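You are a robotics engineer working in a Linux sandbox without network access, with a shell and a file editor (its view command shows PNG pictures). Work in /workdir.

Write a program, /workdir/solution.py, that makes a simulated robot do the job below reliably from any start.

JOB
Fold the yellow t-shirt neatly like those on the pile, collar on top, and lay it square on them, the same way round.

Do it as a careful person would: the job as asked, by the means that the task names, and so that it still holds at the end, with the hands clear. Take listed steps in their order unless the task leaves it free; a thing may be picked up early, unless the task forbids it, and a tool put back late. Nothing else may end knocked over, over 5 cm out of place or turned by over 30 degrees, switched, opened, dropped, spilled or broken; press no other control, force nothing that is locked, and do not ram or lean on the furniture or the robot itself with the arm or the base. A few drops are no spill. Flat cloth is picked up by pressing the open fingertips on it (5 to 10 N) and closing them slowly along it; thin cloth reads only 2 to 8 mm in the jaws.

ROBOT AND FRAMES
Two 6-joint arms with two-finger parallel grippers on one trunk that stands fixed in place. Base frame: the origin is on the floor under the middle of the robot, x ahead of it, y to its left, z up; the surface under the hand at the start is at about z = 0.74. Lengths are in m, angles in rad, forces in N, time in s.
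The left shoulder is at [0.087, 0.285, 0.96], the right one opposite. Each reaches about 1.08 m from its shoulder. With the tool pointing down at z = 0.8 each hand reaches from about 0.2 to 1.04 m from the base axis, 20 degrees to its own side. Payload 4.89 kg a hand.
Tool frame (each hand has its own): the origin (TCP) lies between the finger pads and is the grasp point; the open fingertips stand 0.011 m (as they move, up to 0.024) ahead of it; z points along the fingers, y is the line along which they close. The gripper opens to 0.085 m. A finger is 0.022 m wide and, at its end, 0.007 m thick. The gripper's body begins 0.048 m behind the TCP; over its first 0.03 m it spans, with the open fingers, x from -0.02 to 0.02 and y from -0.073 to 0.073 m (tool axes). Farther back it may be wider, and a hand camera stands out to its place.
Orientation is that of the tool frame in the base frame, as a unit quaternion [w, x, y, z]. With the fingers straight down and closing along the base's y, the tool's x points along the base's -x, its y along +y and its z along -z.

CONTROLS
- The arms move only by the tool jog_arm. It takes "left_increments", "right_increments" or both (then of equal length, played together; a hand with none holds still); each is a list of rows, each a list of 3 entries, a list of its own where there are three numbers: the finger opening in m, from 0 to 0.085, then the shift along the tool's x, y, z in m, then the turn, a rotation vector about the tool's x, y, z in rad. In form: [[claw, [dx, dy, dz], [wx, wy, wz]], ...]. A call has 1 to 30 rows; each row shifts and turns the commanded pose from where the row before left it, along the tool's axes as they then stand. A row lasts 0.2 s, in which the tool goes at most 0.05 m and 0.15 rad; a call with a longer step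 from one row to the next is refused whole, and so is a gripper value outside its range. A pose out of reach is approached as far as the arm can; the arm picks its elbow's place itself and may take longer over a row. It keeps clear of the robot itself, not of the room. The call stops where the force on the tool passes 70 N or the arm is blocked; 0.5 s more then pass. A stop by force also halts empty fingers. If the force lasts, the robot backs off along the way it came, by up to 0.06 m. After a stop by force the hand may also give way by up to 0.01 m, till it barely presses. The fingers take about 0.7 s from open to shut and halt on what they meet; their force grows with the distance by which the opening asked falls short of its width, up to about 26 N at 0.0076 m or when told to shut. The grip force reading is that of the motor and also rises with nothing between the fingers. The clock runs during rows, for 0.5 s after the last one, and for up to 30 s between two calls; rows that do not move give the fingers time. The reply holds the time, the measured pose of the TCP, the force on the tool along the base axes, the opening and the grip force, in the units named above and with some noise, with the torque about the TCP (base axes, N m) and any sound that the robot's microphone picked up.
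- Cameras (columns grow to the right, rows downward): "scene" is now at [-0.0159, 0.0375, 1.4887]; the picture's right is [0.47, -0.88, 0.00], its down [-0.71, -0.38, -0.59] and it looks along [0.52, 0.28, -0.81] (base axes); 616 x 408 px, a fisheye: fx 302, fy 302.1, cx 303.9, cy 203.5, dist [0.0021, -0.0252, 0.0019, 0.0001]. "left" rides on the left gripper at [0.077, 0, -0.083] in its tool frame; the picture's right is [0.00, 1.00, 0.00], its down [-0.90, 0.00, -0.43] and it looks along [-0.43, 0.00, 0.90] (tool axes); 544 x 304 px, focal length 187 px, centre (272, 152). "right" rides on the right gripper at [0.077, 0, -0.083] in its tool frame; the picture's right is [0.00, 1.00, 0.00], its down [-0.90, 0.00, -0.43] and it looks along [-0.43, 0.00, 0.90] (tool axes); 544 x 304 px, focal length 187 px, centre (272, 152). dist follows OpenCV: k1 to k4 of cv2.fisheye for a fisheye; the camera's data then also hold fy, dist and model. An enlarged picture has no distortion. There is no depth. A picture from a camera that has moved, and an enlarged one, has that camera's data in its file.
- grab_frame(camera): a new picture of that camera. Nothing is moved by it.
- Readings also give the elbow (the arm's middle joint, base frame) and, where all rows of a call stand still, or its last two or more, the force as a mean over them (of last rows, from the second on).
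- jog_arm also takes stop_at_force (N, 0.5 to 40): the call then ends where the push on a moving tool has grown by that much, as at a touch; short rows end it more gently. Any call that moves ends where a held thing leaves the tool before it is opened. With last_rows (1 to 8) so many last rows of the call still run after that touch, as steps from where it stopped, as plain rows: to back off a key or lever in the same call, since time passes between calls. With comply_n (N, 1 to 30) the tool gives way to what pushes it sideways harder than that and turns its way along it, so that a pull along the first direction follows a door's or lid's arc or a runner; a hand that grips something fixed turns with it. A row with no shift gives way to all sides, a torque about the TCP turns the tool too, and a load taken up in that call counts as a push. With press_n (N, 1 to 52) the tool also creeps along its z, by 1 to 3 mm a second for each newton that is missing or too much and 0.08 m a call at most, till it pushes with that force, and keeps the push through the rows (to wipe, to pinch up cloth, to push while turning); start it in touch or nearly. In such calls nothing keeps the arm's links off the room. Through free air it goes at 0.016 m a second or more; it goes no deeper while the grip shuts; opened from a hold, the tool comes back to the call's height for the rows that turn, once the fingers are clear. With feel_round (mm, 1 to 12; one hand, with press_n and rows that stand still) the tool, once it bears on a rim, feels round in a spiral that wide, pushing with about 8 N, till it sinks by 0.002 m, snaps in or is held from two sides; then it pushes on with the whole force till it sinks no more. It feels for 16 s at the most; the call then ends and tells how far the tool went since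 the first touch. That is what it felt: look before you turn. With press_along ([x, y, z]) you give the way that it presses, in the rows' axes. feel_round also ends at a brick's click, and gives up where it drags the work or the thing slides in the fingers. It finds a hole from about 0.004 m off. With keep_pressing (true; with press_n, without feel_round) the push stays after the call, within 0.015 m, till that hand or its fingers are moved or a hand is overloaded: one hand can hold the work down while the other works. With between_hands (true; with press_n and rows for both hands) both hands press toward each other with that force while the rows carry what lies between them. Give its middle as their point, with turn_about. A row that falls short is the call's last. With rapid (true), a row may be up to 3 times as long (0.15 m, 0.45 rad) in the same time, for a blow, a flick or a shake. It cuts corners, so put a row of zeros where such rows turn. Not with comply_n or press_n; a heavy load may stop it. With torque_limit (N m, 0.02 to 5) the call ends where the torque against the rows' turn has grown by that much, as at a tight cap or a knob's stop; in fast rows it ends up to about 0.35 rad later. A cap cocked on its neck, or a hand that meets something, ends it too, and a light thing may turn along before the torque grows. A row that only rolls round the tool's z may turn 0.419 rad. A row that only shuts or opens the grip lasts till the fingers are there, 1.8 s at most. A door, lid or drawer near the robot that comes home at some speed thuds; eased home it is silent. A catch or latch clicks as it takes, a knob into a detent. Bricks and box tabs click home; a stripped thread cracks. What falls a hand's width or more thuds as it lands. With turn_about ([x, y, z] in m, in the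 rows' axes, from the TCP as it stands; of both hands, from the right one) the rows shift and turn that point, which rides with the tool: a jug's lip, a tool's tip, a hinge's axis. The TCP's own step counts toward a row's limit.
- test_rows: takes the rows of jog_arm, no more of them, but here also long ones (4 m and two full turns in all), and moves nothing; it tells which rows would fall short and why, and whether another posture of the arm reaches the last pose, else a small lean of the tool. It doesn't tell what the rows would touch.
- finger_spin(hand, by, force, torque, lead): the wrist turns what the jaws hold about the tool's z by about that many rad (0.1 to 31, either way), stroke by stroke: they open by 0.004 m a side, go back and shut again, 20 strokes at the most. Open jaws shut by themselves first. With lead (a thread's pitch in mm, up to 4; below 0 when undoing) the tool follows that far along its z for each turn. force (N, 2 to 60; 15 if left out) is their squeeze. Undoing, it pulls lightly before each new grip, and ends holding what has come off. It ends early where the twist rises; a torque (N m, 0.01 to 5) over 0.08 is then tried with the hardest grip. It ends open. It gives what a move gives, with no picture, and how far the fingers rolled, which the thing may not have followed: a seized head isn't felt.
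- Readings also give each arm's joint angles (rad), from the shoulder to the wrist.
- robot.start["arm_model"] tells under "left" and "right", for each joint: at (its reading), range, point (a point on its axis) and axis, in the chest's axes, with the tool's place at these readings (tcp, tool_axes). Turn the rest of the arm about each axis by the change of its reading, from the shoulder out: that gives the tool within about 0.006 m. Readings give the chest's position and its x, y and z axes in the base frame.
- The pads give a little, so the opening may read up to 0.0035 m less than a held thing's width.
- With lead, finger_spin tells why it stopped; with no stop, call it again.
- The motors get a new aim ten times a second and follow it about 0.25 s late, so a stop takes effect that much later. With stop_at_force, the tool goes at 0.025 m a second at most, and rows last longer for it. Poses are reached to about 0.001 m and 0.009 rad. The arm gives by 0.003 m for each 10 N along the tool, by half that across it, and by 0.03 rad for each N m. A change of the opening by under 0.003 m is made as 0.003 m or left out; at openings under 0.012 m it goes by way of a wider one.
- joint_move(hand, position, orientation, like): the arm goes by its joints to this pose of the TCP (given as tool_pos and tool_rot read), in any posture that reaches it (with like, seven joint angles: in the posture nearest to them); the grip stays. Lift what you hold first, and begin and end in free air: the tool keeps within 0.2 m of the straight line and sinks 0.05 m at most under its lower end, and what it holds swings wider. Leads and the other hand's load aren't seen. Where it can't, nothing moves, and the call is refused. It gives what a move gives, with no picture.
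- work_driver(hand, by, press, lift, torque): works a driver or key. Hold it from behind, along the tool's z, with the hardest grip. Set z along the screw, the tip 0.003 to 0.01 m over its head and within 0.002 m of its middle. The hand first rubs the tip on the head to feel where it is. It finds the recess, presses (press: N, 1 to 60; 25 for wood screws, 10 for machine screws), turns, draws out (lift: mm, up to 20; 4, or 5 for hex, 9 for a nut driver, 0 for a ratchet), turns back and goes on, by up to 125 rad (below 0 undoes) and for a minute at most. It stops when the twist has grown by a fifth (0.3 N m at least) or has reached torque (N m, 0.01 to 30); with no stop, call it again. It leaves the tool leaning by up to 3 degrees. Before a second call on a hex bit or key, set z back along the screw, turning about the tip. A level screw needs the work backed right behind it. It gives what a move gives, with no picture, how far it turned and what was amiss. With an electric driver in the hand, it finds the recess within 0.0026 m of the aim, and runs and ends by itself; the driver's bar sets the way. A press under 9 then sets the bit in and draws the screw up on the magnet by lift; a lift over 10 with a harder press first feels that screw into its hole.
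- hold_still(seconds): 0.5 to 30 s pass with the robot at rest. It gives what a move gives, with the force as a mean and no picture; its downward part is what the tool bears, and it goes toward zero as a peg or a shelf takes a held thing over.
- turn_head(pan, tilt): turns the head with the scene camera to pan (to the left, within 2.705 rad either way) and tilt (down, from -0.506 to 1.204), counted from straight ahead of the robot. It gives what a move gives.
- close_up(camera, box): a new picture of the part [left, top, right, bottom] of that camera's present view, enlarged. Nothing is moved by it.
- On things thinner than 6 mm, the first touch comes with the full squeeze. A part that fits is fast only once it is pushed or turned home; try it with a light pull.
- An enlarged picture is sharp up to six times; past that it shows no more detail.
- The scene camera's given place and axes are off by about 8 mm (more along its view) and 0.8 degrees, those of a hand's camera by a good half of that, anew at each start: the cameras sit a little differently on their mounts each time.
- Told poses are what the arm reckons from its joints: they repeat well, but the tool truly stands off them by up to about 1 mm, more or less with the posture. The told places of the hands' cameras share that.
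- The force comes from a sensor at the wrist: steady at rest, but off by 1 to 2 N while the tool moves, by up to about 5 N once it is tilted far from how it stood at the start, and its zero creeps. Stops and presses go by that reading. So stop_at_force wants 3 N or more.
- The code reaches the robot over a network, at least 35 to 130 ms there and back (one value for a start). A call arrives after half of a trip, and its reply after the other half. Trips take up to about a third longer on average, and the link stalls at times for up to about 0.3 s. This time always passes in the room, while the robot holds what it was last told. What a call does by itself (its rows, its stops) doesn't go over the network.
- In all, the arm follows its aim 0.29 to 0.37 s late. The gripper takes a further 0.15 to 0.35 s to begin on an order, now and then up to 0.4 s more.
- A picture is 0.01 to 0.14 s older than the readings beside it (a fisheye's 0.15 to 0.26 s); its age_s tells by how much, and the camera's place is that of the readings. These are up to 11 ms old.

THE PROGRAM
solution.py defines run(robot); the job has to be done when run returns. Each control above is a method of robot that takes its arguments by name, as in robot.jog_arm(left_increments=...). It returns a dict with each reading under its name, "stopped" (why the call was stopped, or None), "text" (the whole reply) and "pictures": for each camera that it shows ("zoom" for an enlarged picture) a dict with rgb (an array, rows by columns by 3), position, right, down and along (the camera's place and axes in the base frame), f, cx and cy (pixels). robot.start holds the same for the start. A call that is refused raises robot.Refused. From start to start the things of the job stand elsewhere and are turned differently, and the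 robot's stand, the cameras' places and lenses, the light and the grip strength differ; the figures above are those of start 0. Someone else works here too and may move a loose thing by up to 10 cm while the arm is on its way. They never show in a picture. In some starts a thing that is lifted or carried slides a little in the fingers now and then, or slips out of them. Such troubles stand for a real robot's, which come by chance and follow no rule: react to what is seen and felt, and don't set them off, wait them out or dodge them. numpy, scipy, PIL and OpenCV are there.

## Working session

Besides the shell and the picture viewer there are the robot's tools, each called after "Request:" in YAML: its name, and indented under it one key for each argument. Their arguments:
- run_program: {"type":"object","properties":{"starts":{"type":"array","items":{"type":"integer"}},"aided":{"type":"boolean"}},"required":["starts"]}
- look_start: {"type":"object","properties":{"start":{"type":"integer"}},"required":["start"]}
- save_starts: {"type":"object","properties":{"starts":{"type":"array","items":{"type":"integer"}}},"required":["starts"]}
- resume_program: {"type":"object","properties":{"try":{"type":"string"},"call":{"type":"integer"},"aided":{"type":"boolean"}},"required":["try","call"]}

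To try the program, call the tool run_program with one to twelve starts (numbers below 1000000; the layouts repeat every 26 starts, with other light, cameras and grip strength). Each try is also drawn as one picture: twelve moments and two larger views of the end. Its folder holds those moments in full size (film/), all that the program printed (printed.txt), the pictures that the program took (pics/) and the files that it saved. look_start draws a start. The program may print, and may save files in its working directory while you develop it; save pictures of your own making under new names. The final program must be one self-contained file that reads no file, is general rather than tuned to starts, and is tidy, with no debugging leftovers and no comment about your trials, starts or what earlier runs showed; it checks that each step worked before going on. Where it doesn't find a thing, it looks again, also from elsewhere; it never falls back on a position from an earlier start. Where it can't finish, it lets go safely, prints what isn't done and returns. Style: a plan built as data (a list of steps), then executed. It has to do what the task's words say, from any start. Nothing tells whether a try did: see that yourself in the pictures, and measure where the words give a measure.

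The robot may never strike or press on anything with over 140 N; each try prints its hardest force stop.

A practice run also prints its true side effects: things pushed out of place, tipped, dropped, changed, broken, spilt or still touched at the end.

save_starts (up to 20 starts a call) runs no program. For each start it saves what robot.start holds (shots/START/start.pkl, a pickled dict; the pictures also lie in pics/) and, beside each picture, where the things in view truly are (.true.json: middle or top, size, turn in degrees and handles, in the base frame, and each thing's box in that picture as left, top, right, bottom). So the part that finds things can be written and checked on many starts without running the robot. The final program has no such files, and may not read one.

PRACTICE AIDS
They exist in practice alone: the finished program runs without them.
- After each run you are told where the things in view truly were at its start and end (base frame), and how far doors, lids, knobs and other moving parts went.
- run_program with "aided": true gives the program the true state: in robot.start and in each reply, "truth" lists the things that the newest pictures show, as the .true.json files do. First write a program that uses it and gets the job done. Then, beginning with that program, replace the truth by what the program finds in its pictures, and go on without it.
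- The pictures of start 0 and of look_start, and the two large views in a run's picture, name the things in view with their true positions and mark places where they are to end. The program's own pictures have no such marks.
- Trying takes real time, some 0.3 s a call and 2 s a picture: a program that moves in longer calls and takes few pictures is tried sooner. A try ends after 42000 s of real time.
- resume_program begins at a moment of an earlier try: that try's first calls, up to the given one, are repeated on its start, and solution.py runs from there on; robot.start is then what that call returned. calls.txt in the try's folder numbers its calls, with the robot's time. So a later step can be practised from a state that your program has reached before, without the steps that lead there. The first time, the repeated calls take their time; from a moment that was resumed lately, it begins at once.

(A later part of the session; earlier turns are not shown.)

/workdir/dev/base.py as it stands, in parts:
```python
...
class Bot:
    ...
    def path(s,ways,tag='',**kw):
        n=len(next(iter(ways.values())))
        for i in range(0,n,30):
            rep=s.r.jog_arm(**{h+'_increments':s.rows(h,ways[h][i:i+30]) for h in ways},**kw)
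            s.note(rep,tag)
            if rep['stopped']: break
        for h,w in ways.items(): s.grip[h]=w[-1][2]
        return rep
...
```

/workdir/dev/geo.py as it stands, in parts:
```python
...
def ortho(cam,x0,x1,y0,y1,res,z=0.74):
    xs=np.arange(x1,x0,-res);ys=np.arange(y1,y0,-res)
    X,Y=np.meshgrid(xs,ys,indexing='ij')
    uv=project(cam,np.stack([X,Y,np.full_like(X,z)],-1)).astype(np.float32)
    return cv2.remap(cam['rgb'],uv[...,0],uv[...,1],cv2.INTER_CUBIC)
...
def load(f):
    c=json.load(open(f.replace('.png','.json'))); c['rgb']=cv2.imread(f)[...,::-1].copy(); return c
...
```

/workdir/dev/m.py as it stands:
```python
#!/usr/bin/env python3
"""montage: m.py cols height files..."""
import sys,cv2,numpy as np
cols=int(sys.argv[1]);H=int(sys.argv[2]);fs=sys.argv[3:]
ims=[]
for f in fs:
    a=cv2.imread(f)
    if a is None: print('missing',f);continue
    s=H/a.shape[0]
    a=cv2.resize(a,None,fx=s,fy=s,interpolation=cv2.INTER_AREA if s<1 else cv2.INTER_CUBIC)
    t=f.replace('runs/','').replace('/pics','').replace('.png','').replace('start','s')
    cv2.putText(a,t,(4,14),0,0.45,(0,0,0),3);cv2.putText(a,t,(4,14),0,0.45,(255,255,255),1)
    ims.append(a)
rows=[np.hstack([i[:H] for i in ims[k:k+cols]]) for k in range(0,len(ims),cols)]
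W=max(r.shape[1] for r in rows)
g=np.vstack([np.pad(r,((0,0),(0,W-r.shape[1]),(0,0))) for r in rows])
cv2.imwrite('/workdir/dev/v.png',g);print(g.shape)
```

View /workdir/dev/v.png

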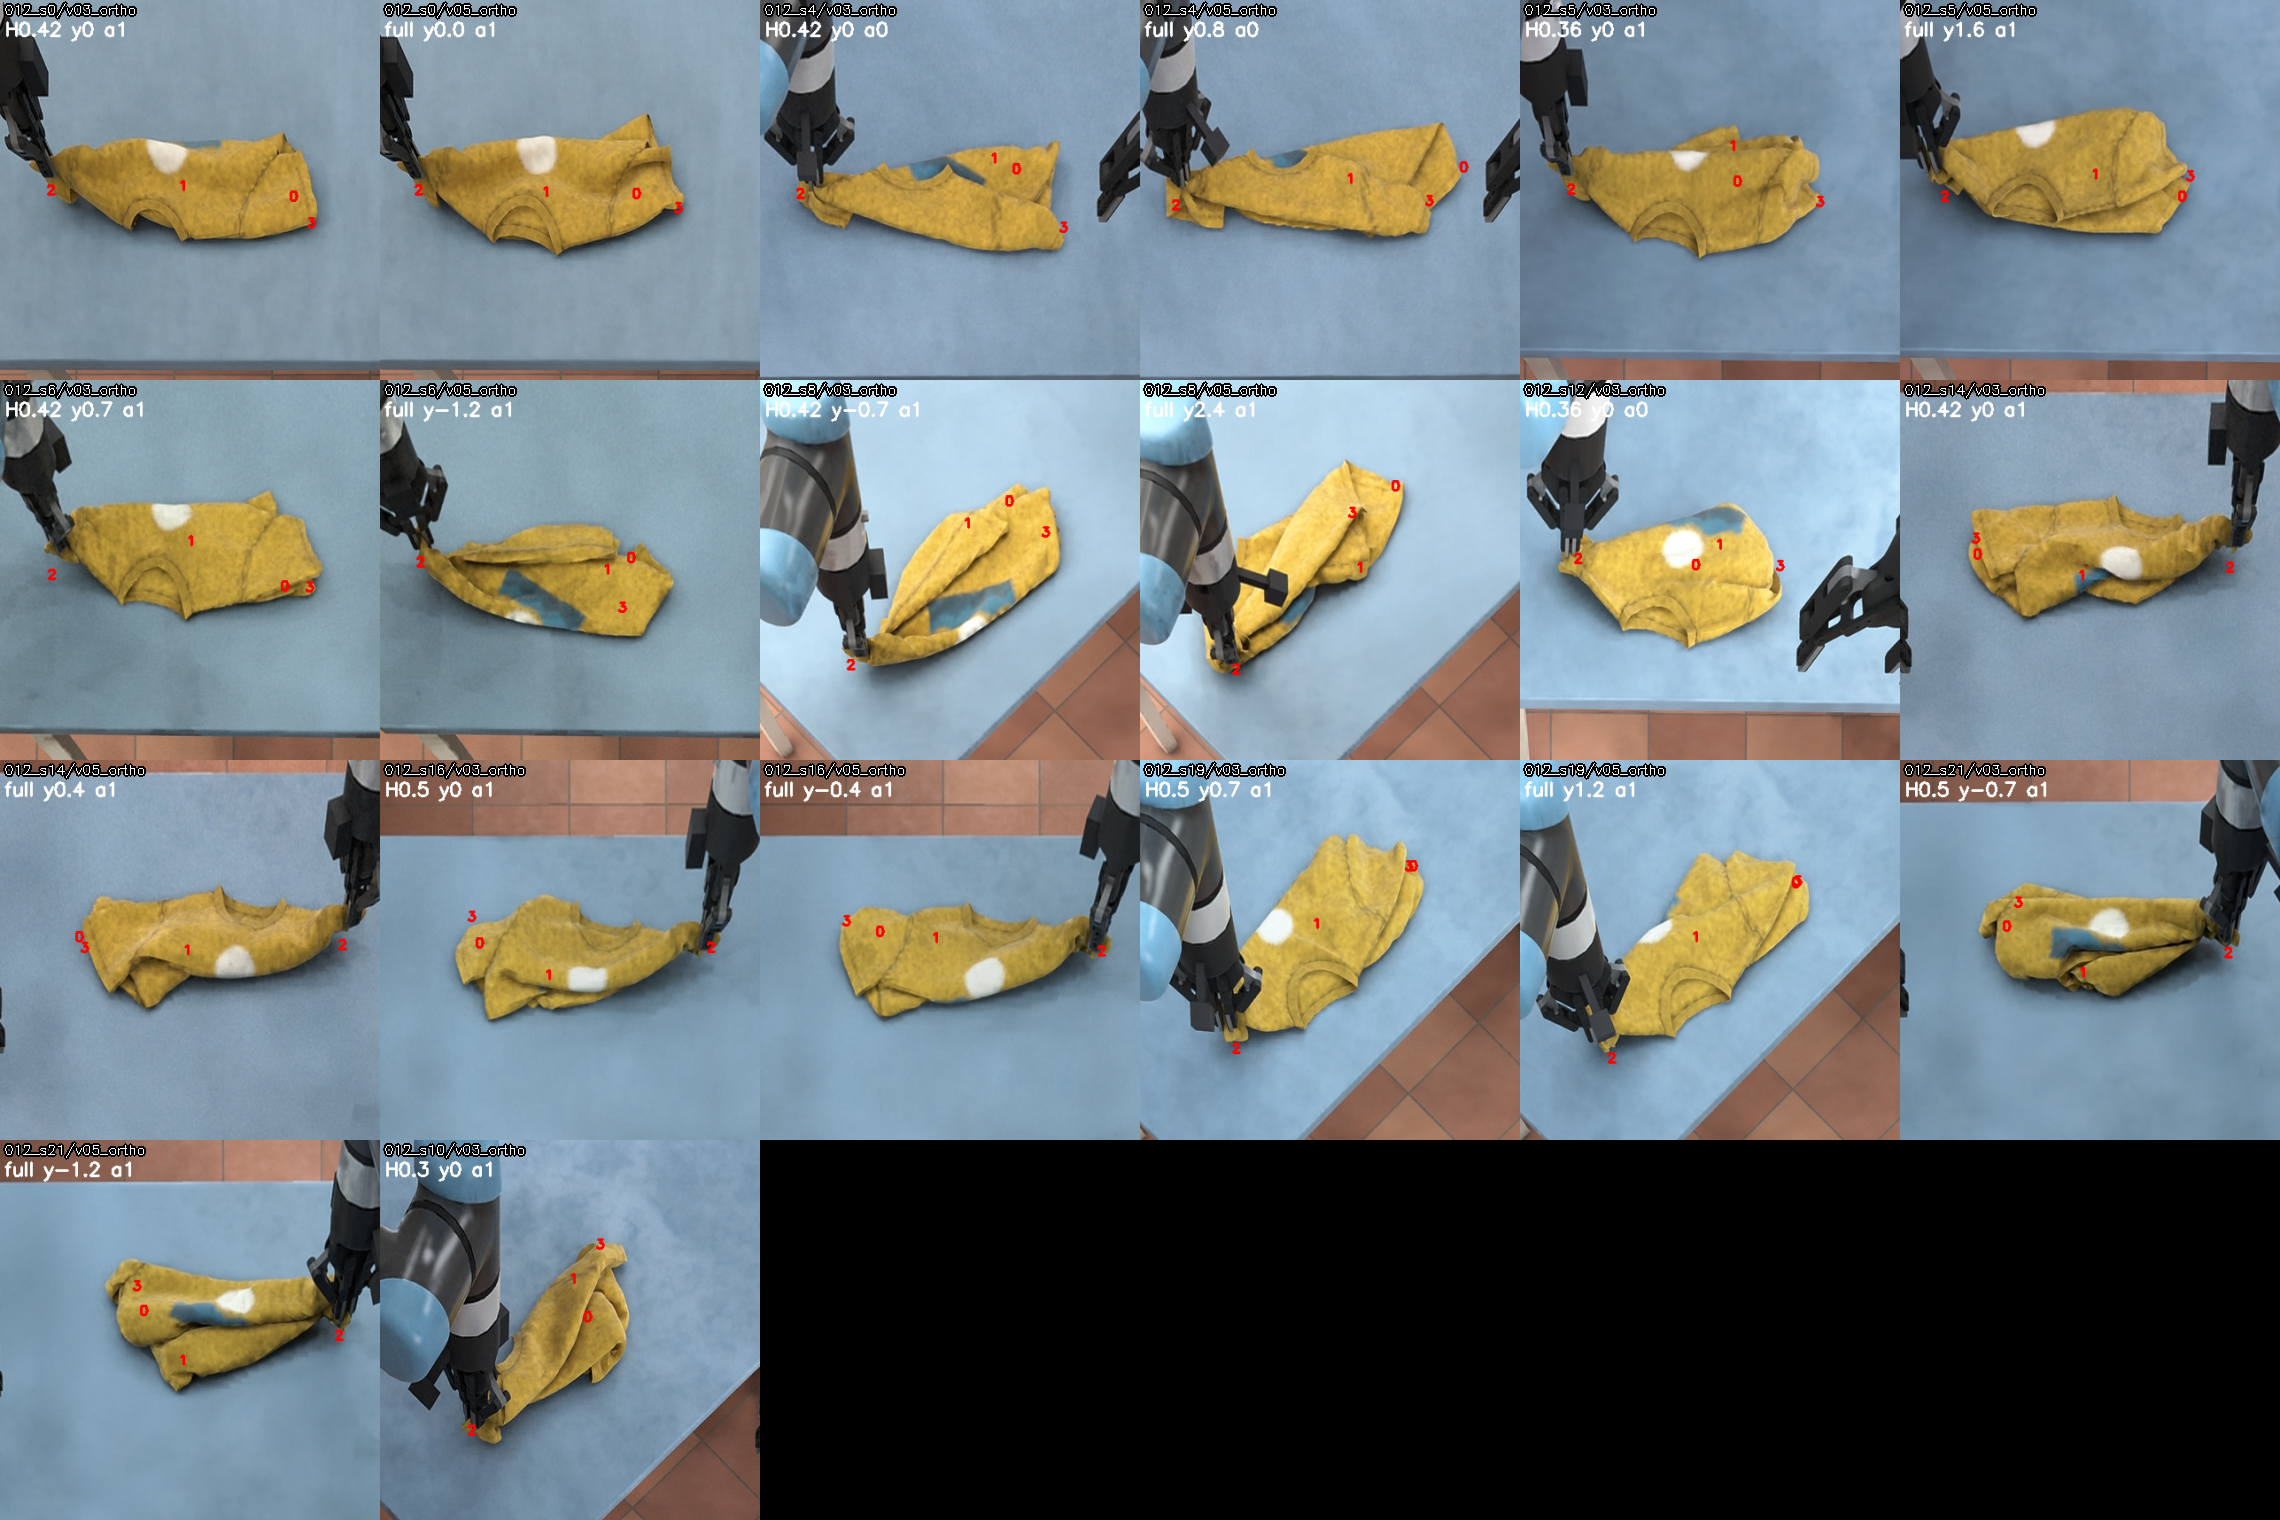

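```bash
cd /workdir; python - <<'E'
import sys,glob; sys.path.insert(0,'dev')
from geo import *
ims=[]
for s in (0,2,4,8,12,14,16,21):
    fs=sorted(glob.glob(f'runs/012_start{s}/pics/*scene.png'))[1:4]
    ims.append(np.hstack([ortho(load(f),0,1.7,-1.4,1.4,0.008) for f in fs]))
cv2.imwrite('dev/v.png',np.vstack([np.hstack(ims[i:i+2]) for i in range(0,8,2)])[...,::-1])
E
grep -h -o "'folded red[^}]*}" runs/012_start*/log.txt | cut -c1-260 | head -12; python dev/m.py 1 1 >/dev/null 2>&1; true
```

```text
(no output)
```

View /workdir/dev/v.png

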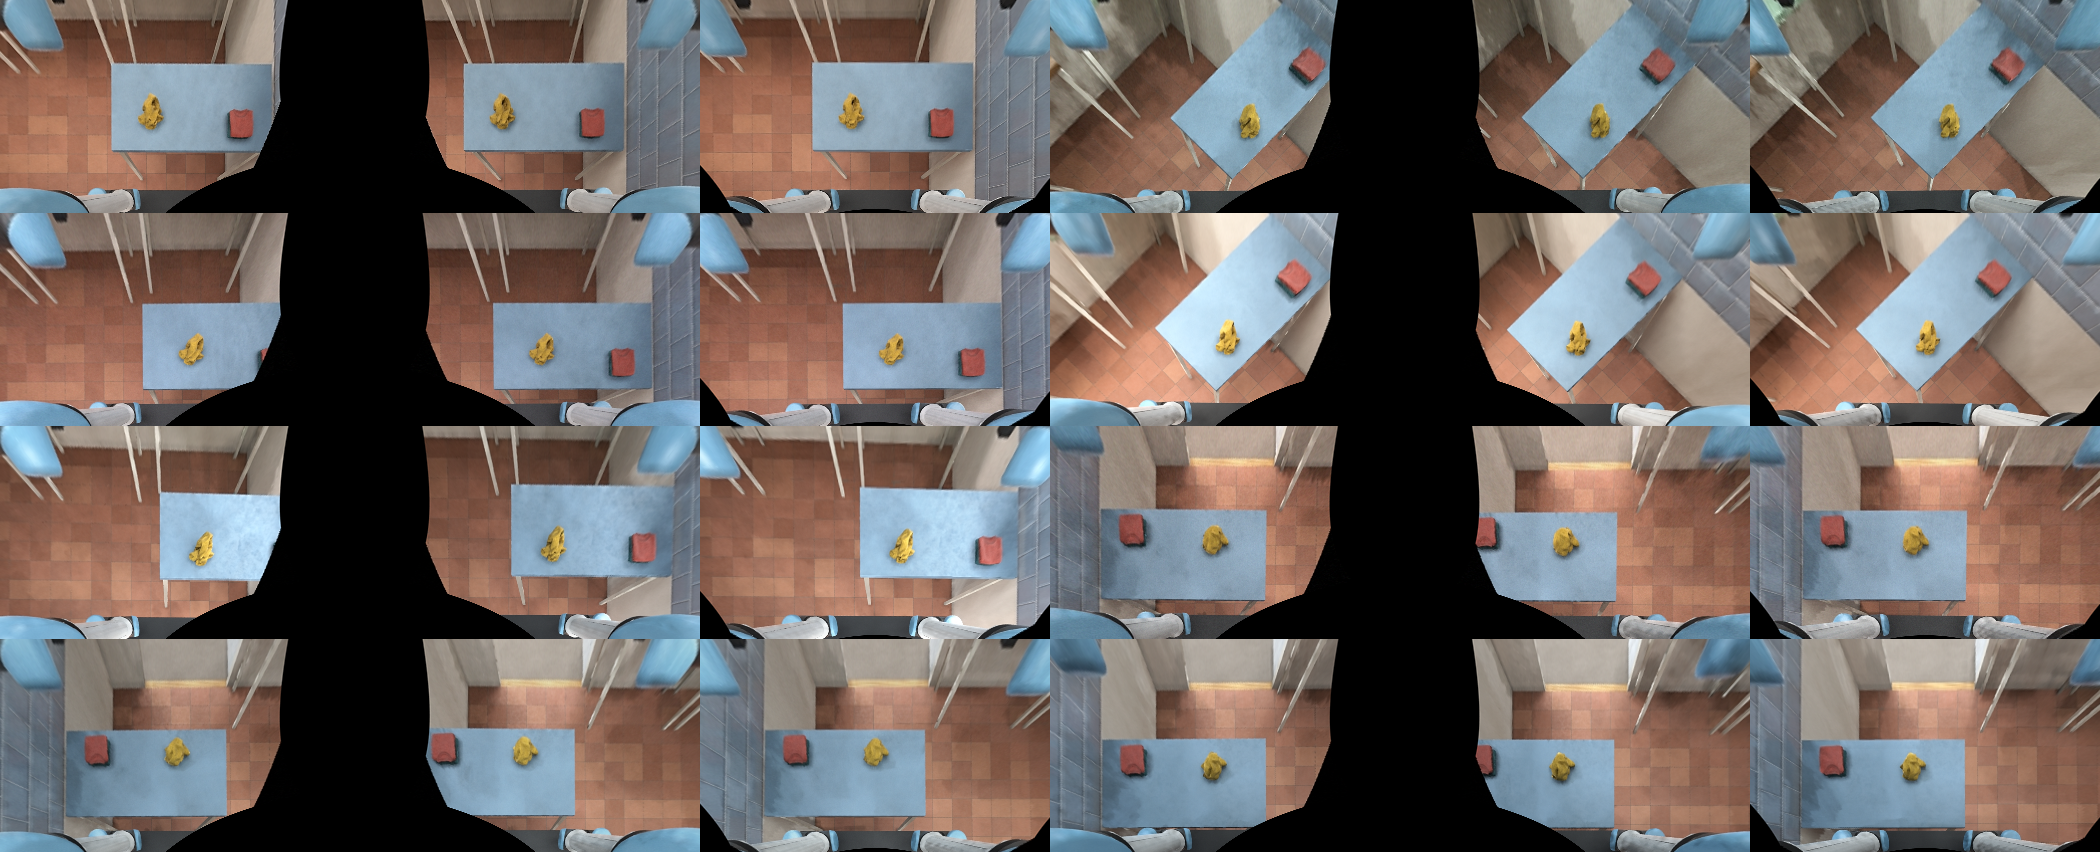

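```bash
cd /workdir; ls; ls src dev runs | head -150; cat src/a_motion.py
```

```text
dev
pics
runs
shots
solution.py
src
start0
dev:
__pycache__
base.py
geo.py
m.py
o.py
sheet.png
sheet.py
sheet0.png
sheet1.png
sheet2.png
sheet2.py
v.png
vs.py
x.py
zs.py

runs:
002_start1
004_start3
005_start13
005_start3
005_start6
006_start107
006_start133
006_start29
006_start3
006_start55
006_start81
007_start107
007_start133
007_start29
007_start3
007_start55
007_start81
008_start107
008_start133
008_start159
008_start185
008_start211
008_start237
008_start29
008_start3
008_start55
008_start81
009_start29
010_start29
011_start0
011_start1
011_start12
011_start14
011_start16
011_start19
011_start2
011_start21
011_start4
011_start5
011_start7
011_start8
012_start0
012_start10
012_start12
012_start14
012_start16
012_start19
012_start2
012_start21
012_start4
012_start5
012_start6
012_start8

src:
a_motion.py
import itertools

import cv2
import numpy as np
from scipy.spatial.transform import Rotation

TABLE_Z = 0.74
UP = np.array([0.0, 0.0, 1.0])
SIDE = {"left": 1, "right": -1}


class Trouble(Exception):
    """A step did not work."""


def unit(v):
    return np.asarray(v, float) / max(np.linalg.norm(v), 1e-9)


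def bearing(v):
    return np.arctan2(v[1], v[0])


def along(angle):
    return np.array([np.cos(angle), np.sin(angle)])


def left_of(v):
    return np.array([-v[1], v[0]])


def wrap(angle):
    return (angle + np.pi) % (2 * np.pi) - np.pi


# ---------------------------------------------------------------- the arms
# A pose is [x, y, z, yaw, lean x, lean y, opening]: the place of the fingertips, the turn
# about the vertical, and the horizontal vector (rad) toward which the fingers lean.

FINGERTIP = 0.024
UPPER_ARM, FOREARM, WRIST_OFFSET, WRIST_LINK, HAND_LENGTH = 0.425, 0.392, 0.134, 0.1, 0.266
STRETCH = 0.805
ROLL_LIMIT = 2.95
FINGERS_DOWN = np.diag([-1.0, 1.0, -1.0])


def pose(xy, height, yaw, lean=(0, 0), opening=0.0):
    """Fingertips at xy and this high over the table."""
    return np.array([xy[0], xy[1], TABLE_Z + height, yaw, lean[0], lean[1], opening])


def jaw_yaw(closing):
    """The yaw at which the fingers close along this direction."""
    return bearing(closing) - np.pi / 2


def swing(lean):
    return Rotation.from_rotvec([lean[1], -lean[0], 0]).as_matrix()


def tool_axes(p):
    c, s = np.cos(p[3]), np.sin(p[3])
    return swing(p[4:6]) @ np.array([[c, -s, 0], [s, c, 0], [0, 0, 1]]) @ FINGERS_DOWN


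def arm_base(hand):
    return np.array([0.06, 0.42 * SIDE[hand], 0.96])


class Posture:
    """How an arm stands, elbow up, when its hand is at a pose."""

    def __init__(self, hand, p):
        self.hand, self.p, self.axes = hand, p, tool_axes(p)
        fingers = self.axes[:, 2]
        self.wrist = p[:3] - HAND_LENGTH * fingers
        d = self.wrist - arm_base(hand)
        out = np.sqrt(max(d[0] ** 2 + d[1] ** 2 - WRIST_OFFSET ** 2, 1e-6))
        self.heading = bearing(d) + SIDE[hand] * np.arctan2(WRIST_OFFSET, out)
        self.ahead = np.append(along(self.heading), 0)
        self.across = np.append(left_of(self.ahead), 0)
        self.link = unit(np.cross(fingers, self.across))
        self.span = np.array([out, d[2]]) - WRIST_LINK * np.array([self.link @ self.ahead, self.link[2]])
        self.stretch = np.hypot(*self.span)
        back = -self.axes[:, 0]
        roll = np.arctan2(np.cross(back, self.link) @ fingers, self.link @ back)
        self.roll = p[3] - self.heading + wrap(roll - p[3] + self.heading)

    def spheres(self):
        """The arm as rows of centre and radius; the last two rows are the fingers."""
        inward = -SIDE[self.hand] * self.across
        d = np.clip(self.stretch, 0.05, UPPER_ARM + FOREARM - 1e-4)
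        rise = bearing(self.span) + np.arccos((UPPER_ARM ** 2 + d ** 2 - FOREARM ** 2) / (2 * UPPER_ARM * d))
        base = arm_base(self.hand)
        elbow = base + UPPER_ARM * (np.cos(rise) * self.ahead + np.sin(rise) * UP)
        knuckle = self.wrist - WRIST_LINK * self.link
        x, y, z = self.axes.T
        tip, half = self.p[:3], 0.036 + 0.2 * self.p[6]
        links = [(base + 0.138 * inward, elbow + 0.138 * inward, 0.055, 8),
                 (elbow + 0.02 * inward, elbow + 0.15 * inward, 0.057, 4),
                 (elbow, knuckle - 0.127 * inward, 0.04, 10),
                 (knuckle - 0.147 * inward, knuckle, 0.042, 5),
                 (knuckle, self.wrist + 0.01 * self.link, 0.042, 4),
                 (self.wrist - 0.02 * z, tip - 0.125 * z, 0.042, 6),
                 (tip - 0.12 * z + 0.06 * x, tip - 0.115 * z + 0.085 * x, 0.03, 2),
                 (tip - 0.14 * z - 0.04 * x, tip - 0.12 * z - 0.04 * x, 0.02, 2),
                 (tip - 0.08 * z - half * y, tip - 0.08 * z + half * y, 0.02, 4),
                 (tip - 0.02 * z - self.p[6] / 2 * y, tip - 0.02 * z + self.p[6] / 2 * y, 0.013, 2)]
        return np.vstack([np.column_stack([np.linspace(a, b, n), np.full(n, r)]) for a, b, r, n in links])


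def within_reach(hand, p):
    """The pose with the least added outward lean that lets the arm reach it."""
    outward = unit(p[:2] - arm_base(hand)[:2])
    if p[2] < TABLE_Z + 0.06 and p[6] > 0.01 and not p[4:6].any():
        edge = along(p[3])  # open fingers near the table lean so that both tips stay level
        outward = edge * np.sign(edge @ outward)
    best, least = p, np.inf
    for extra in np.arange(0, 1.25, 0.04):
        q = p.copy()
        q[4:6] += extra * outward
        stretch = Posture(hand, q).stretch
        if stretch <= STRETCH:
            return q
        if stretch < least:
            best, least = q, stretch
    return best


def gap_between(a, b):
    return (np.linalg.norm(a[:, None, :3] - b[None, :, :3], axis=2) - a[:, None, 3] - b[None, :, 3]).min()


def fill_in(start, tracks, step):
    """Poses at even, short steps through the tracks (hand: poses), the hands keeping time."""
    rows = {hand: [start[hand]] for hand in tracks}
    for targets in zip(*tracks.values()):
        count = 1
        for hand, q in zip(tracks, targets):
            p = rows[hand][-1]
            turn = Rotation.from_matrix(tool_axes(p).T @ tool_axes(q)).magnitude()
            turn = max(turn, abs(q[3] - p[3]))
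            count = max(count, (np.linalg.norm(q[:3] - p[:3]) + FINGERTIP * turn) / step, turn / 0.125)
        for hand, q in zip(tracks, targets):
            between = np.linspace(rows[hand][-1], q, int(np.ceil(count)) + 1)[1:]
            between[:, 6] = q[6]
            rows[hand].extend(between)
    return {hand: poses[1:] for hand, poses in rows.items()}


class Arms:
    """Moves the hands through poses, clear of each other and of the room."""

    def __init__(self, robot):
        self.robot = robot
        self.wall = None
        self.at = {}
        self.take_readings(robot.start)
        for hand in SIDE:
            self.at[hand][6] = min(self.width[hand], 0.085) if self.width[hand] > 0.015 else 0.0

    def take_readings(self, reply):
        self.reply = reply
        self.width = {hand: reply[hand + "_grip_width"] for hand in SIDE}
        for hand in SIDE:
            w, x, y, z = reply[hand + "_tool_rot"]
            axes = Rotation.from_quat([x, y, z, w]).as_matrix()
            lean = unit(axes[:2, 2]) * np.arccos(np.clip(-axes[2, 2], -1, 1))
            yaw = bearing(-(swing(lean).T @ axes)[:, 0])
            opening = self.at[hand][6] if hand in self.at else 0.0
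            p = np.r_[reply[hand + "_tool_pos"] + FINGERTIP * axes[:, 2], yaw, lean, opening]
            p[3] -= 2 * np.pi * np.round(Posture(hand, p).roll / (2 * np.pi))
            self.at[hand] = p

    def move(self, tracks, step=0.045):
        """Play the tracks (hand: poses); raise Trouble where the robot stops short."""
        tracks = {hand: [within_reach(hand, p) for p in poses] for hand, poses in tracks.items()}
        rows = fill_in(self.at, tracks, step)
        for first in range(0, len(next(iter(rows.values()))), 30):
            part = {hand: poses[first:first + 30] for hand, poses in rows.items()}
            orders = {hand + "_increments": self.increments(self.at[hand], poses) for hand, poses in part.items()}
            reply = self.robot.jog_arm(**orders)
            for hand, poses in part.items():
                self.at[hand][6] = poses[-1][6]
            self.take_readings(reply)
            if reply["stopped"]:
                raise Trouble(f"the move was stopped: {reply['stopped']}")
            for hand, poses in part.items():
                if np.linalg.norm(self.at[hand][:3] - poses[-1][:3]) > 0.015:
                    raise Trouble(f"the {hand} hand fell short")
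                if abs(reply[hand + "_wrist_force"][2]) > 3:
                    self.at[hand] = poses[-1].copy()  # in touch the arm gives, but its aim stays

    @staticmethod
    def increments(start, poses):
        rows = []
        for p, q in zip([start] + poses, poses):
            a, b = tool_axes(p), tool_axes(q)
            shift = a.T @ (q[:3] - FINGERTIP * b[:, 2] - p[:3] + FINGERTIP * a[:, 2])
            rows.append([float(q[6]), shift.tolist(), Rotation.from_matrix(a.T @ b).as_rotvec().tolist()])
        return rows

    def fault(self, poses):
        """How far (m, roughly) these poses of both hands are from being safe and reachable."""
        postures = [Posture(hand, p) for hand, p in poses.items()]
        bodies = [posture.spheres() for posture in postures]
        total = max(0, 0.03 - gap_between(*bodies))
        for posture, body in zip(postures, bodies):
            total += max(0, posture.stretch - STRETCH) + 0.1 * max(0, abs(posture.roll) - ROLL_LIMIT)
            total += max(0, TABLE_Z + 0.003 - (body[:-2, 2] - body[:-2, 3]).min())
            if self.wall is not None:
                point, normal = self.wall
                total += max(0, ((body[12:, :2] - point) @ normal + body[12:, 3]).max())
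        return total

    def rest_pose(self, hand):
        return pose([0.36, 0.31 * SIDE[hand]], 0.26, 0.0, opening=self.at[hand][6])

    def assign(self, tracks, hands=None):
        """Choose for each track the hand and the way round that suit it best."""
        choices = []
        for chosen in [hands] if hands else itertools.permutations(SIDE, len(tracks)):
            variants = []
            for hand, track in zip(chosen, tracks):
                reached = np.array([within_reach(hand, p) for p in track])
                rolls = [Posture(hand, p).roll for p in reached]
                turns = (max(rolls) + min(rolls)) / 2 / np.pi
                variants.append([reached - np.eye(7)[3] * np.pi * k for k in (np.floor(turns), np.floor(turns) + 1)])
            for option in itertools.product(*variants):
                option = dict(zip(chosen, option))
                resting = {hand: self.rest_pose(hand) for hand in SIDE}
                fault = max(self.fault({**resting, **dict(zip(option, poses))}) for poses in zip(*option.values()))
                effort = sum(np.linalg.norm(poses[:, 4:6], axis=1).mean()
                             + 0.1 * abs(Posture(hand, poses[0]).roll)
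                             + np.linalg.norm(poses[:, :2] - arm_base(hand)[:2], axis=1).mean()
                             for hand, poses in option.items())
                choices.append((100 * fault + effort, fault, option))
        _, fault, option = min(choices, key=lambda choice: choice[0])
        return option, fault

    def travel(self, goals, staying=()):
        """Go through free air to the goals; a hand without one goes to rest, unless it is staying."""
        rest = {hand: self.rest_pose(hand) for hand in SIDE if hand not in staying}
        goals = {hand: within_reach(hand, p) for hand, p in {**rest, **goals}.items()}
        singly = [[{hand: goals[hand]} for hand in order] for order in itertools.permutations(goals)]
        routes = [[goals]] + singly
        routes += [[{hand: rest[hand]}] + route for hand in rest for route in routes]
        routes += [[{hand: rest[hand]} for hand in order] + route
                   for order in itertools.permutations(rest) for route in [[goals]] + singly]
        best, least = None, np.inf
        for route in routes:
            now, fault = dict(self.at), 0
            for leg in route:
                rows = fill_in(now, {hand: [p] for hand, p in leg.items()}, 0.045)
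                for poses in zip(*rows.values()):
                    now.update(zip(rows, poses))
                    fault = max(fault, self.fault(now))
            if fault < least - 0.002:
                best, least = route, fault
            if least < 0.004:
                break
        if least > 0.025:
            raise Trouble("no clear way for the arms")
        for leg in best:
            leg = {hand: [p] for hand, p in leg.items() if np.abs(p - self.at[hand]).max() > 0.012}
            if leg:
                self.move(leg)
```

```bash
cd /workdir; cat dev/x.py; cat dev/geo.py; cat dev/vs.py; cat solution.py
```

```text
"""dev helpers on top of src/"""
import time,os,re,glob,sys
sys.path.insert(0,'/workdir/dev')
exec(open('/workdir/src/a_motion.py').read())
from geo import project,ortho,grid
np.set_printoptions(precision=3,suppress=True,linewidth=170)
T0=time.time()
def log(*a):
    with open('log.txt','a') as f: print(f'[{time.time()-T0:5.0f}]',*a,file=f)
def START(): return int(re.search(r'start(\d+)',os.getcwd()).group(1))
class Spy:
    def __init__(s,r): s.r=r; s.start=r.start; s.Refused=r.Refused; s.tee=None; s.truth={}; s.see(r.start)
    def see(s,rep):
        for t in rep.get('truth') or []:
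            s.truth[t['name']]=t
            if 'yellow' in t['name']: s.tee=t
    def __getattr__(s,n):
        f=getattr(s.r,n)
        def g(**k):
            rep=f(**k); s.see(rep)
            if n in('jog_arm','hold_still'):
                log(f"t={rep.get('time_s')}",*[f"{h[0]}:{np.array(rep.get(h+'_tool_pos'))} F{rep.get(h+'_wrist_force')} w{rep.get(h+'_grip_width')}" for h in SIDE],rep['stopped'] or '')
            elif n=='grab_frame' and s.tee and rep.get('truth'): log('  truth',{k:s.tee.get(k) for k in('top_z','own_corners','neck','lies_open')})
            return rep
        return g
NS=[0]
def save(name,rgb):
    NS[0]+=1; cv2.imwrite(f'v{NS[0]:02d}_{name}.png',np.ascontiguousarray(rgb[...,::-1]))
def shot(robot,name,P,half=0.22,cam='scene'):
    p=robot.grab_frame(camera=cam)['pictures'][cam]; u=project(p,P); H,W=p['rgb'].shape[:2]
    k=half*p['f']/np.linalg.norm(np.array(P)-p['position'])
    box=[max(0,u[0]-k),max(0,u[1]-k),min(W,u[0]+k),min(H,u[1]+k)]
    if box[2]-box[0]<10 or box[3]-box[1]<10: save(name,p['rgb']); return p
    z=robot.close_up(camera=cam,box=[int(b) for b in box])['pictures']['zoom']; save(name,z['rgb']); return z
def outline(cam,c,half=0.33,res=0.002,z=0.746):
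    rgb=ortho(cam,c[0]-half,c[0]+half,c[1]-half,c[1]+half,res,z)
    f=cv2.GaussianBlur(rgb.astype(np.float32),(0,0),1); r,g,bl=f[...,0],f[...,1],f[...,2]
    m=((g-bl)>0.28*g)&(g>0.62*r)&(g>40)
    m=cv2.morphologyEx(m.astype(np.uint8),cv2.MORPH_OPEN,np.ones((3,3)))
    cs,_=cv2.findContours(m,cv2.RETR_EXTERNAL,cv2.CHAIN_APPROX_NONE)
    k=max(cs,key=cv2.contourArea)[:,0]
    return np.stack([c[0]+half-k[:,1]*res,c[1]+half-k[:,0]*res],1)
def top(robot,arms,name,c,h='left',height=0.40,z=0.746,half=0.28):
    arms.travel({h:pose([c[0]+0.01,c[1]],height,0,(-0.25,0),0.085)})
    robot.grab_frame(camera=h); w=160
    cam=robot.close_up(camera=h,box=[272-w,0,272+w,240])['pictures']['zoom']
    res=half/250
    save(name,grid(ortho(cam,c[0]-half,c[0]+half,c[1]-half,c[1]+half,res,z),c[0]+half,c[1]+half,res))
    return outline(cam,c,z=z)
def act(arms,tracks,cuts=(),hook=None,hands=None,step=0.045):
    opt,fault=arms.assign(tracks,hands); log('assign',{h:p[0] for h,p in opt.items()},'fault',round(fault,3))
    arms.travel({h:p[0] for h,p in opt.items()})
    b=[1]+list(cuts)+[len(tracks[0])]
    for i,j in zip(b,b[1:]):
        arms.move({h:list(p[i:j]) for h,p in opt.items()},step)
        if hook and j<len(tracks[0]): hook(j,opt)
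    return opt
def guarded(f):
    def run(robot):
        try: f(robot)
        except Exception:
            import traceback; log(traceback.format_exc()); print('EXC',traceback.format_exc().splitlines()[-1])
    return run
def marked(robot,name,q,txt,z=0.75):
    zz=shot(robot,name+'s',[*q,0.75],0.36); res=0.0014
    im=np.ascontiguousarray(ortho(zz,q[0]-0.3,q[0]+0.3,q[1]-0.3,q[1]+0.3,res,z))
    for j,p in enumerate(robot.tee['own_corners']):
        cv2.putText(im,str(j),(int((q[1]+0.3-p[1])/res)-4,int((q[0]+0.3-p[0])/res)+4),0,0.5,(255,0,0),2)
    cv2.putText(im,txt,(5,40),0,0.7,(255,255,255),2)
    save(name,im)
import numpy as np,cv2
def project(cam,P):
    P=np.asarray(P,float)
    d=P-np.asarray(cam['position'])
    x=d@np.asarray(cam['right']);y=d@np.asarray(cam['down']);z=d@np.asarray(cam['along'])
    if cam.get('model')=='fisheye':
        r=np.hypot(x,y)+1e-12;th=np.arctan2(r,z);k=cam['dist']
        td=th*(1+k[0]*th**2+k[1]*th**4+k[2]*th**6+k[3]*th**8)
        u=cam['cx']+cam['f']*td*x/r;v=cam['cy']+cam['fy']*td*y/r
        bad=th>1.3
    else:
        zz=np.maximum(z,1e-6)
        u=cam['cx']+cam['f']*x/zz;v=cam['cy']+cam['f']*y/zz;bad=z<=0.01
    u=np.where(bad,-1e4,u);v=np.where(bad,-1e4,v)
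    return np.stack([u,v],-1)
def ortho(cam,x0,x1,y0,y1,res,z=0.74):
    xs=np.arange(x1,x0,-res);ys=np.arange(y1,y0,-res)
    X,Y=np.meshgrid(xs,ys,indexing='ij')
    uv=project(cam,np.stack([X,Y,np.full_like(X,z)],-1)).astype(np.float32)
    return cv2.remap(cam['rgb'],uv[...,0],uv[...,1],cv2.INTER_CUBIC)
import json
def load(f):
    c=json.load(open(f.replace('.png','.json'))); c['rgb']=cv2.imread(f)[...,::-1].copy(); return c
def grid(im,x1,y1,res,step=0.05):
    im=im.copy();H,W=im.shape[:2]
    for k in range(-40,60):
        v=k*step; r=int(round((x1-v)/res)); c=int(round((y1-v)/res))
        if 0<=r<H: im[r,::4]=0; cv2.putText(im,f'{v:.2f}',(0,r-2),0,0.35,(0,0,0),1)
        if 0<=c<W: im[::4,c]=0; cv2.putText(im,f'{v:.2f}',(c+2,H-3),0,0.35,(0,0,0),1)
    return im
import sys,cv2,numpy as np,glob
# vs.py height cols pattern run...   (one or more rows for each run; cols=0: one row per run)
H=int(sys.argv[1]);cols=int(sys.argv[2]);pat=sys.argv[3];rows=[];allims=[]
for r in sys.argv[4:]:
    ims=[]
    for f in sorted(sum([glob.glob(f'{r}/{p}.png') for p in pat.split(',')],[])):
        a=cv2.imread(f);s=H/a.shape[0]
        if a.shape[1]==544 and a.shape[0]==304: a=a[:,90:-90]
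        a=cv2.resize(a,(int(a.shape[1]*s),H),interpolation=cv2.INTER_AREA if s<1 else cv2.INTER_CUBIC)
        t=f.replace('runs/','').replace('/pics','').replace('.png','').replace('start','s')
        cv2.putText(a,t,(4,14),0,0.45,(0,0,0),3);cv2.putText(a,t,(4,14),0,0.45,(255,255,255),1);ims.append(a)
    if cols: allims+=ims
    elif ims: rows.append(np.hstack(ims))
if cols: rows=[np.hstack(allims[i:i+cols]) for i in range(0,len(allims),cols)]
W=max(r.shape[1] for r in rows)
g=np.vstack([np.pad(r,((0,0),(0,W-r.shape[1]),(0,0))) for r in rows])
cv2.imwrite('/workdir/dev/v.png',g);print(g.shape)
exec(open('/workdir/dev/x.py').read())
V={0:(0.42,0,1,0),2:(0.42,0,1,-0.8),4:(0.42,0,0,0.8),5:(0.36,0,1,1.6),6:(0.42,0.7,1,-1.6),8:(0.42,-0.7,1,2.4),
   12:(0.36,0,0,-2.4),14:(0.42,0,1,0.4),16:(0.50,0,1,-0.4),19:(0.50,0.7,1,1.2),21:(0.50,-0.7,1,-1.2),10:(0.30,0,1,3.1)}
@guarded
def run(robot):
    lay=START()%26; H,y0,across,y1=V[lay]
    robot=Spy(robot); arms=Arms(robot)
    arms.travel({h:pose([0.62,0.3*SIDE[h]],0.56,0,(1.0,0),0.085) for h in SIDE})
    for pan in(0.7,-0.7,0):
        robot.turn_head(pan=pan,tilt=0.85); robot.grab_frame(camera='scene')
    t=robot.tee; c=np.array(t['centre'][:2]); L=np.array(t['own_corners'][2][:2]); log(robot.truth)
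    B=lay in(14,16,21,25); C=lay in(2,8,10,19)
    d=along(-np.pi/2 if B else 3*np.pi/4 if C else np.pi/2); h='right' if B else 'left'
    top(robot,arms,'heap',c,'left' if c[1]>0 else 'right',height=0.36,half=0.18)
    u=unit(L-c)
    if across: g=L-0.005*u; y=jaw_yaw(left_of(u)); op=0.04
    else: g=L-0.014*u; y=jaw_yaw(u); op=0.035
    m=c
    P=lambda s:m+(s-0.25)*d
    y2=y+wrap(bearing(d)-bearing(u))+y0
    opt=act(arms,[[pose(g,0.14,y,opening=op),pose(g,0.02,y,opening=op),pose(g,0.001,y,opening=op),pose(g,0.001,y),pose(g,0.236,y),
        pose(P(0.03),H+0.015,y2),pose(P(0.03),H-0.025,y2),pose(P(0.18),0.6*H-0.005,y2),pose(P(0.45),0.036,y2)]],hands=(h,))
    marked(robot,'ortho',P(0.24),f'H{H} y{y0} a{across}')
    yy=opt[h][-1][3]-y0+y1; hd=Posture(h,pose(P(0.3),0.2,0)).heading; yy=hd+np.clip(wrap(yy-hd),-2.4,2.4)
    off=wrap(yy-opt[h][-1][3]+y0)
    arms.move({h:[pose(P(0.3),0.3,opt[h][-1][3]),pose(P(0.15),0.50,(arms.at[h][3]+yy)/2),pose(P(0),0.52,yy),pose(P(0.06),0.45,yy),pose(P(0.28),0.22,yy),pose(P(0.48),0.036,yy)]})
    marked(robot,'ortho',P(0.25),f'full y{off:.1f} a{across}')
```

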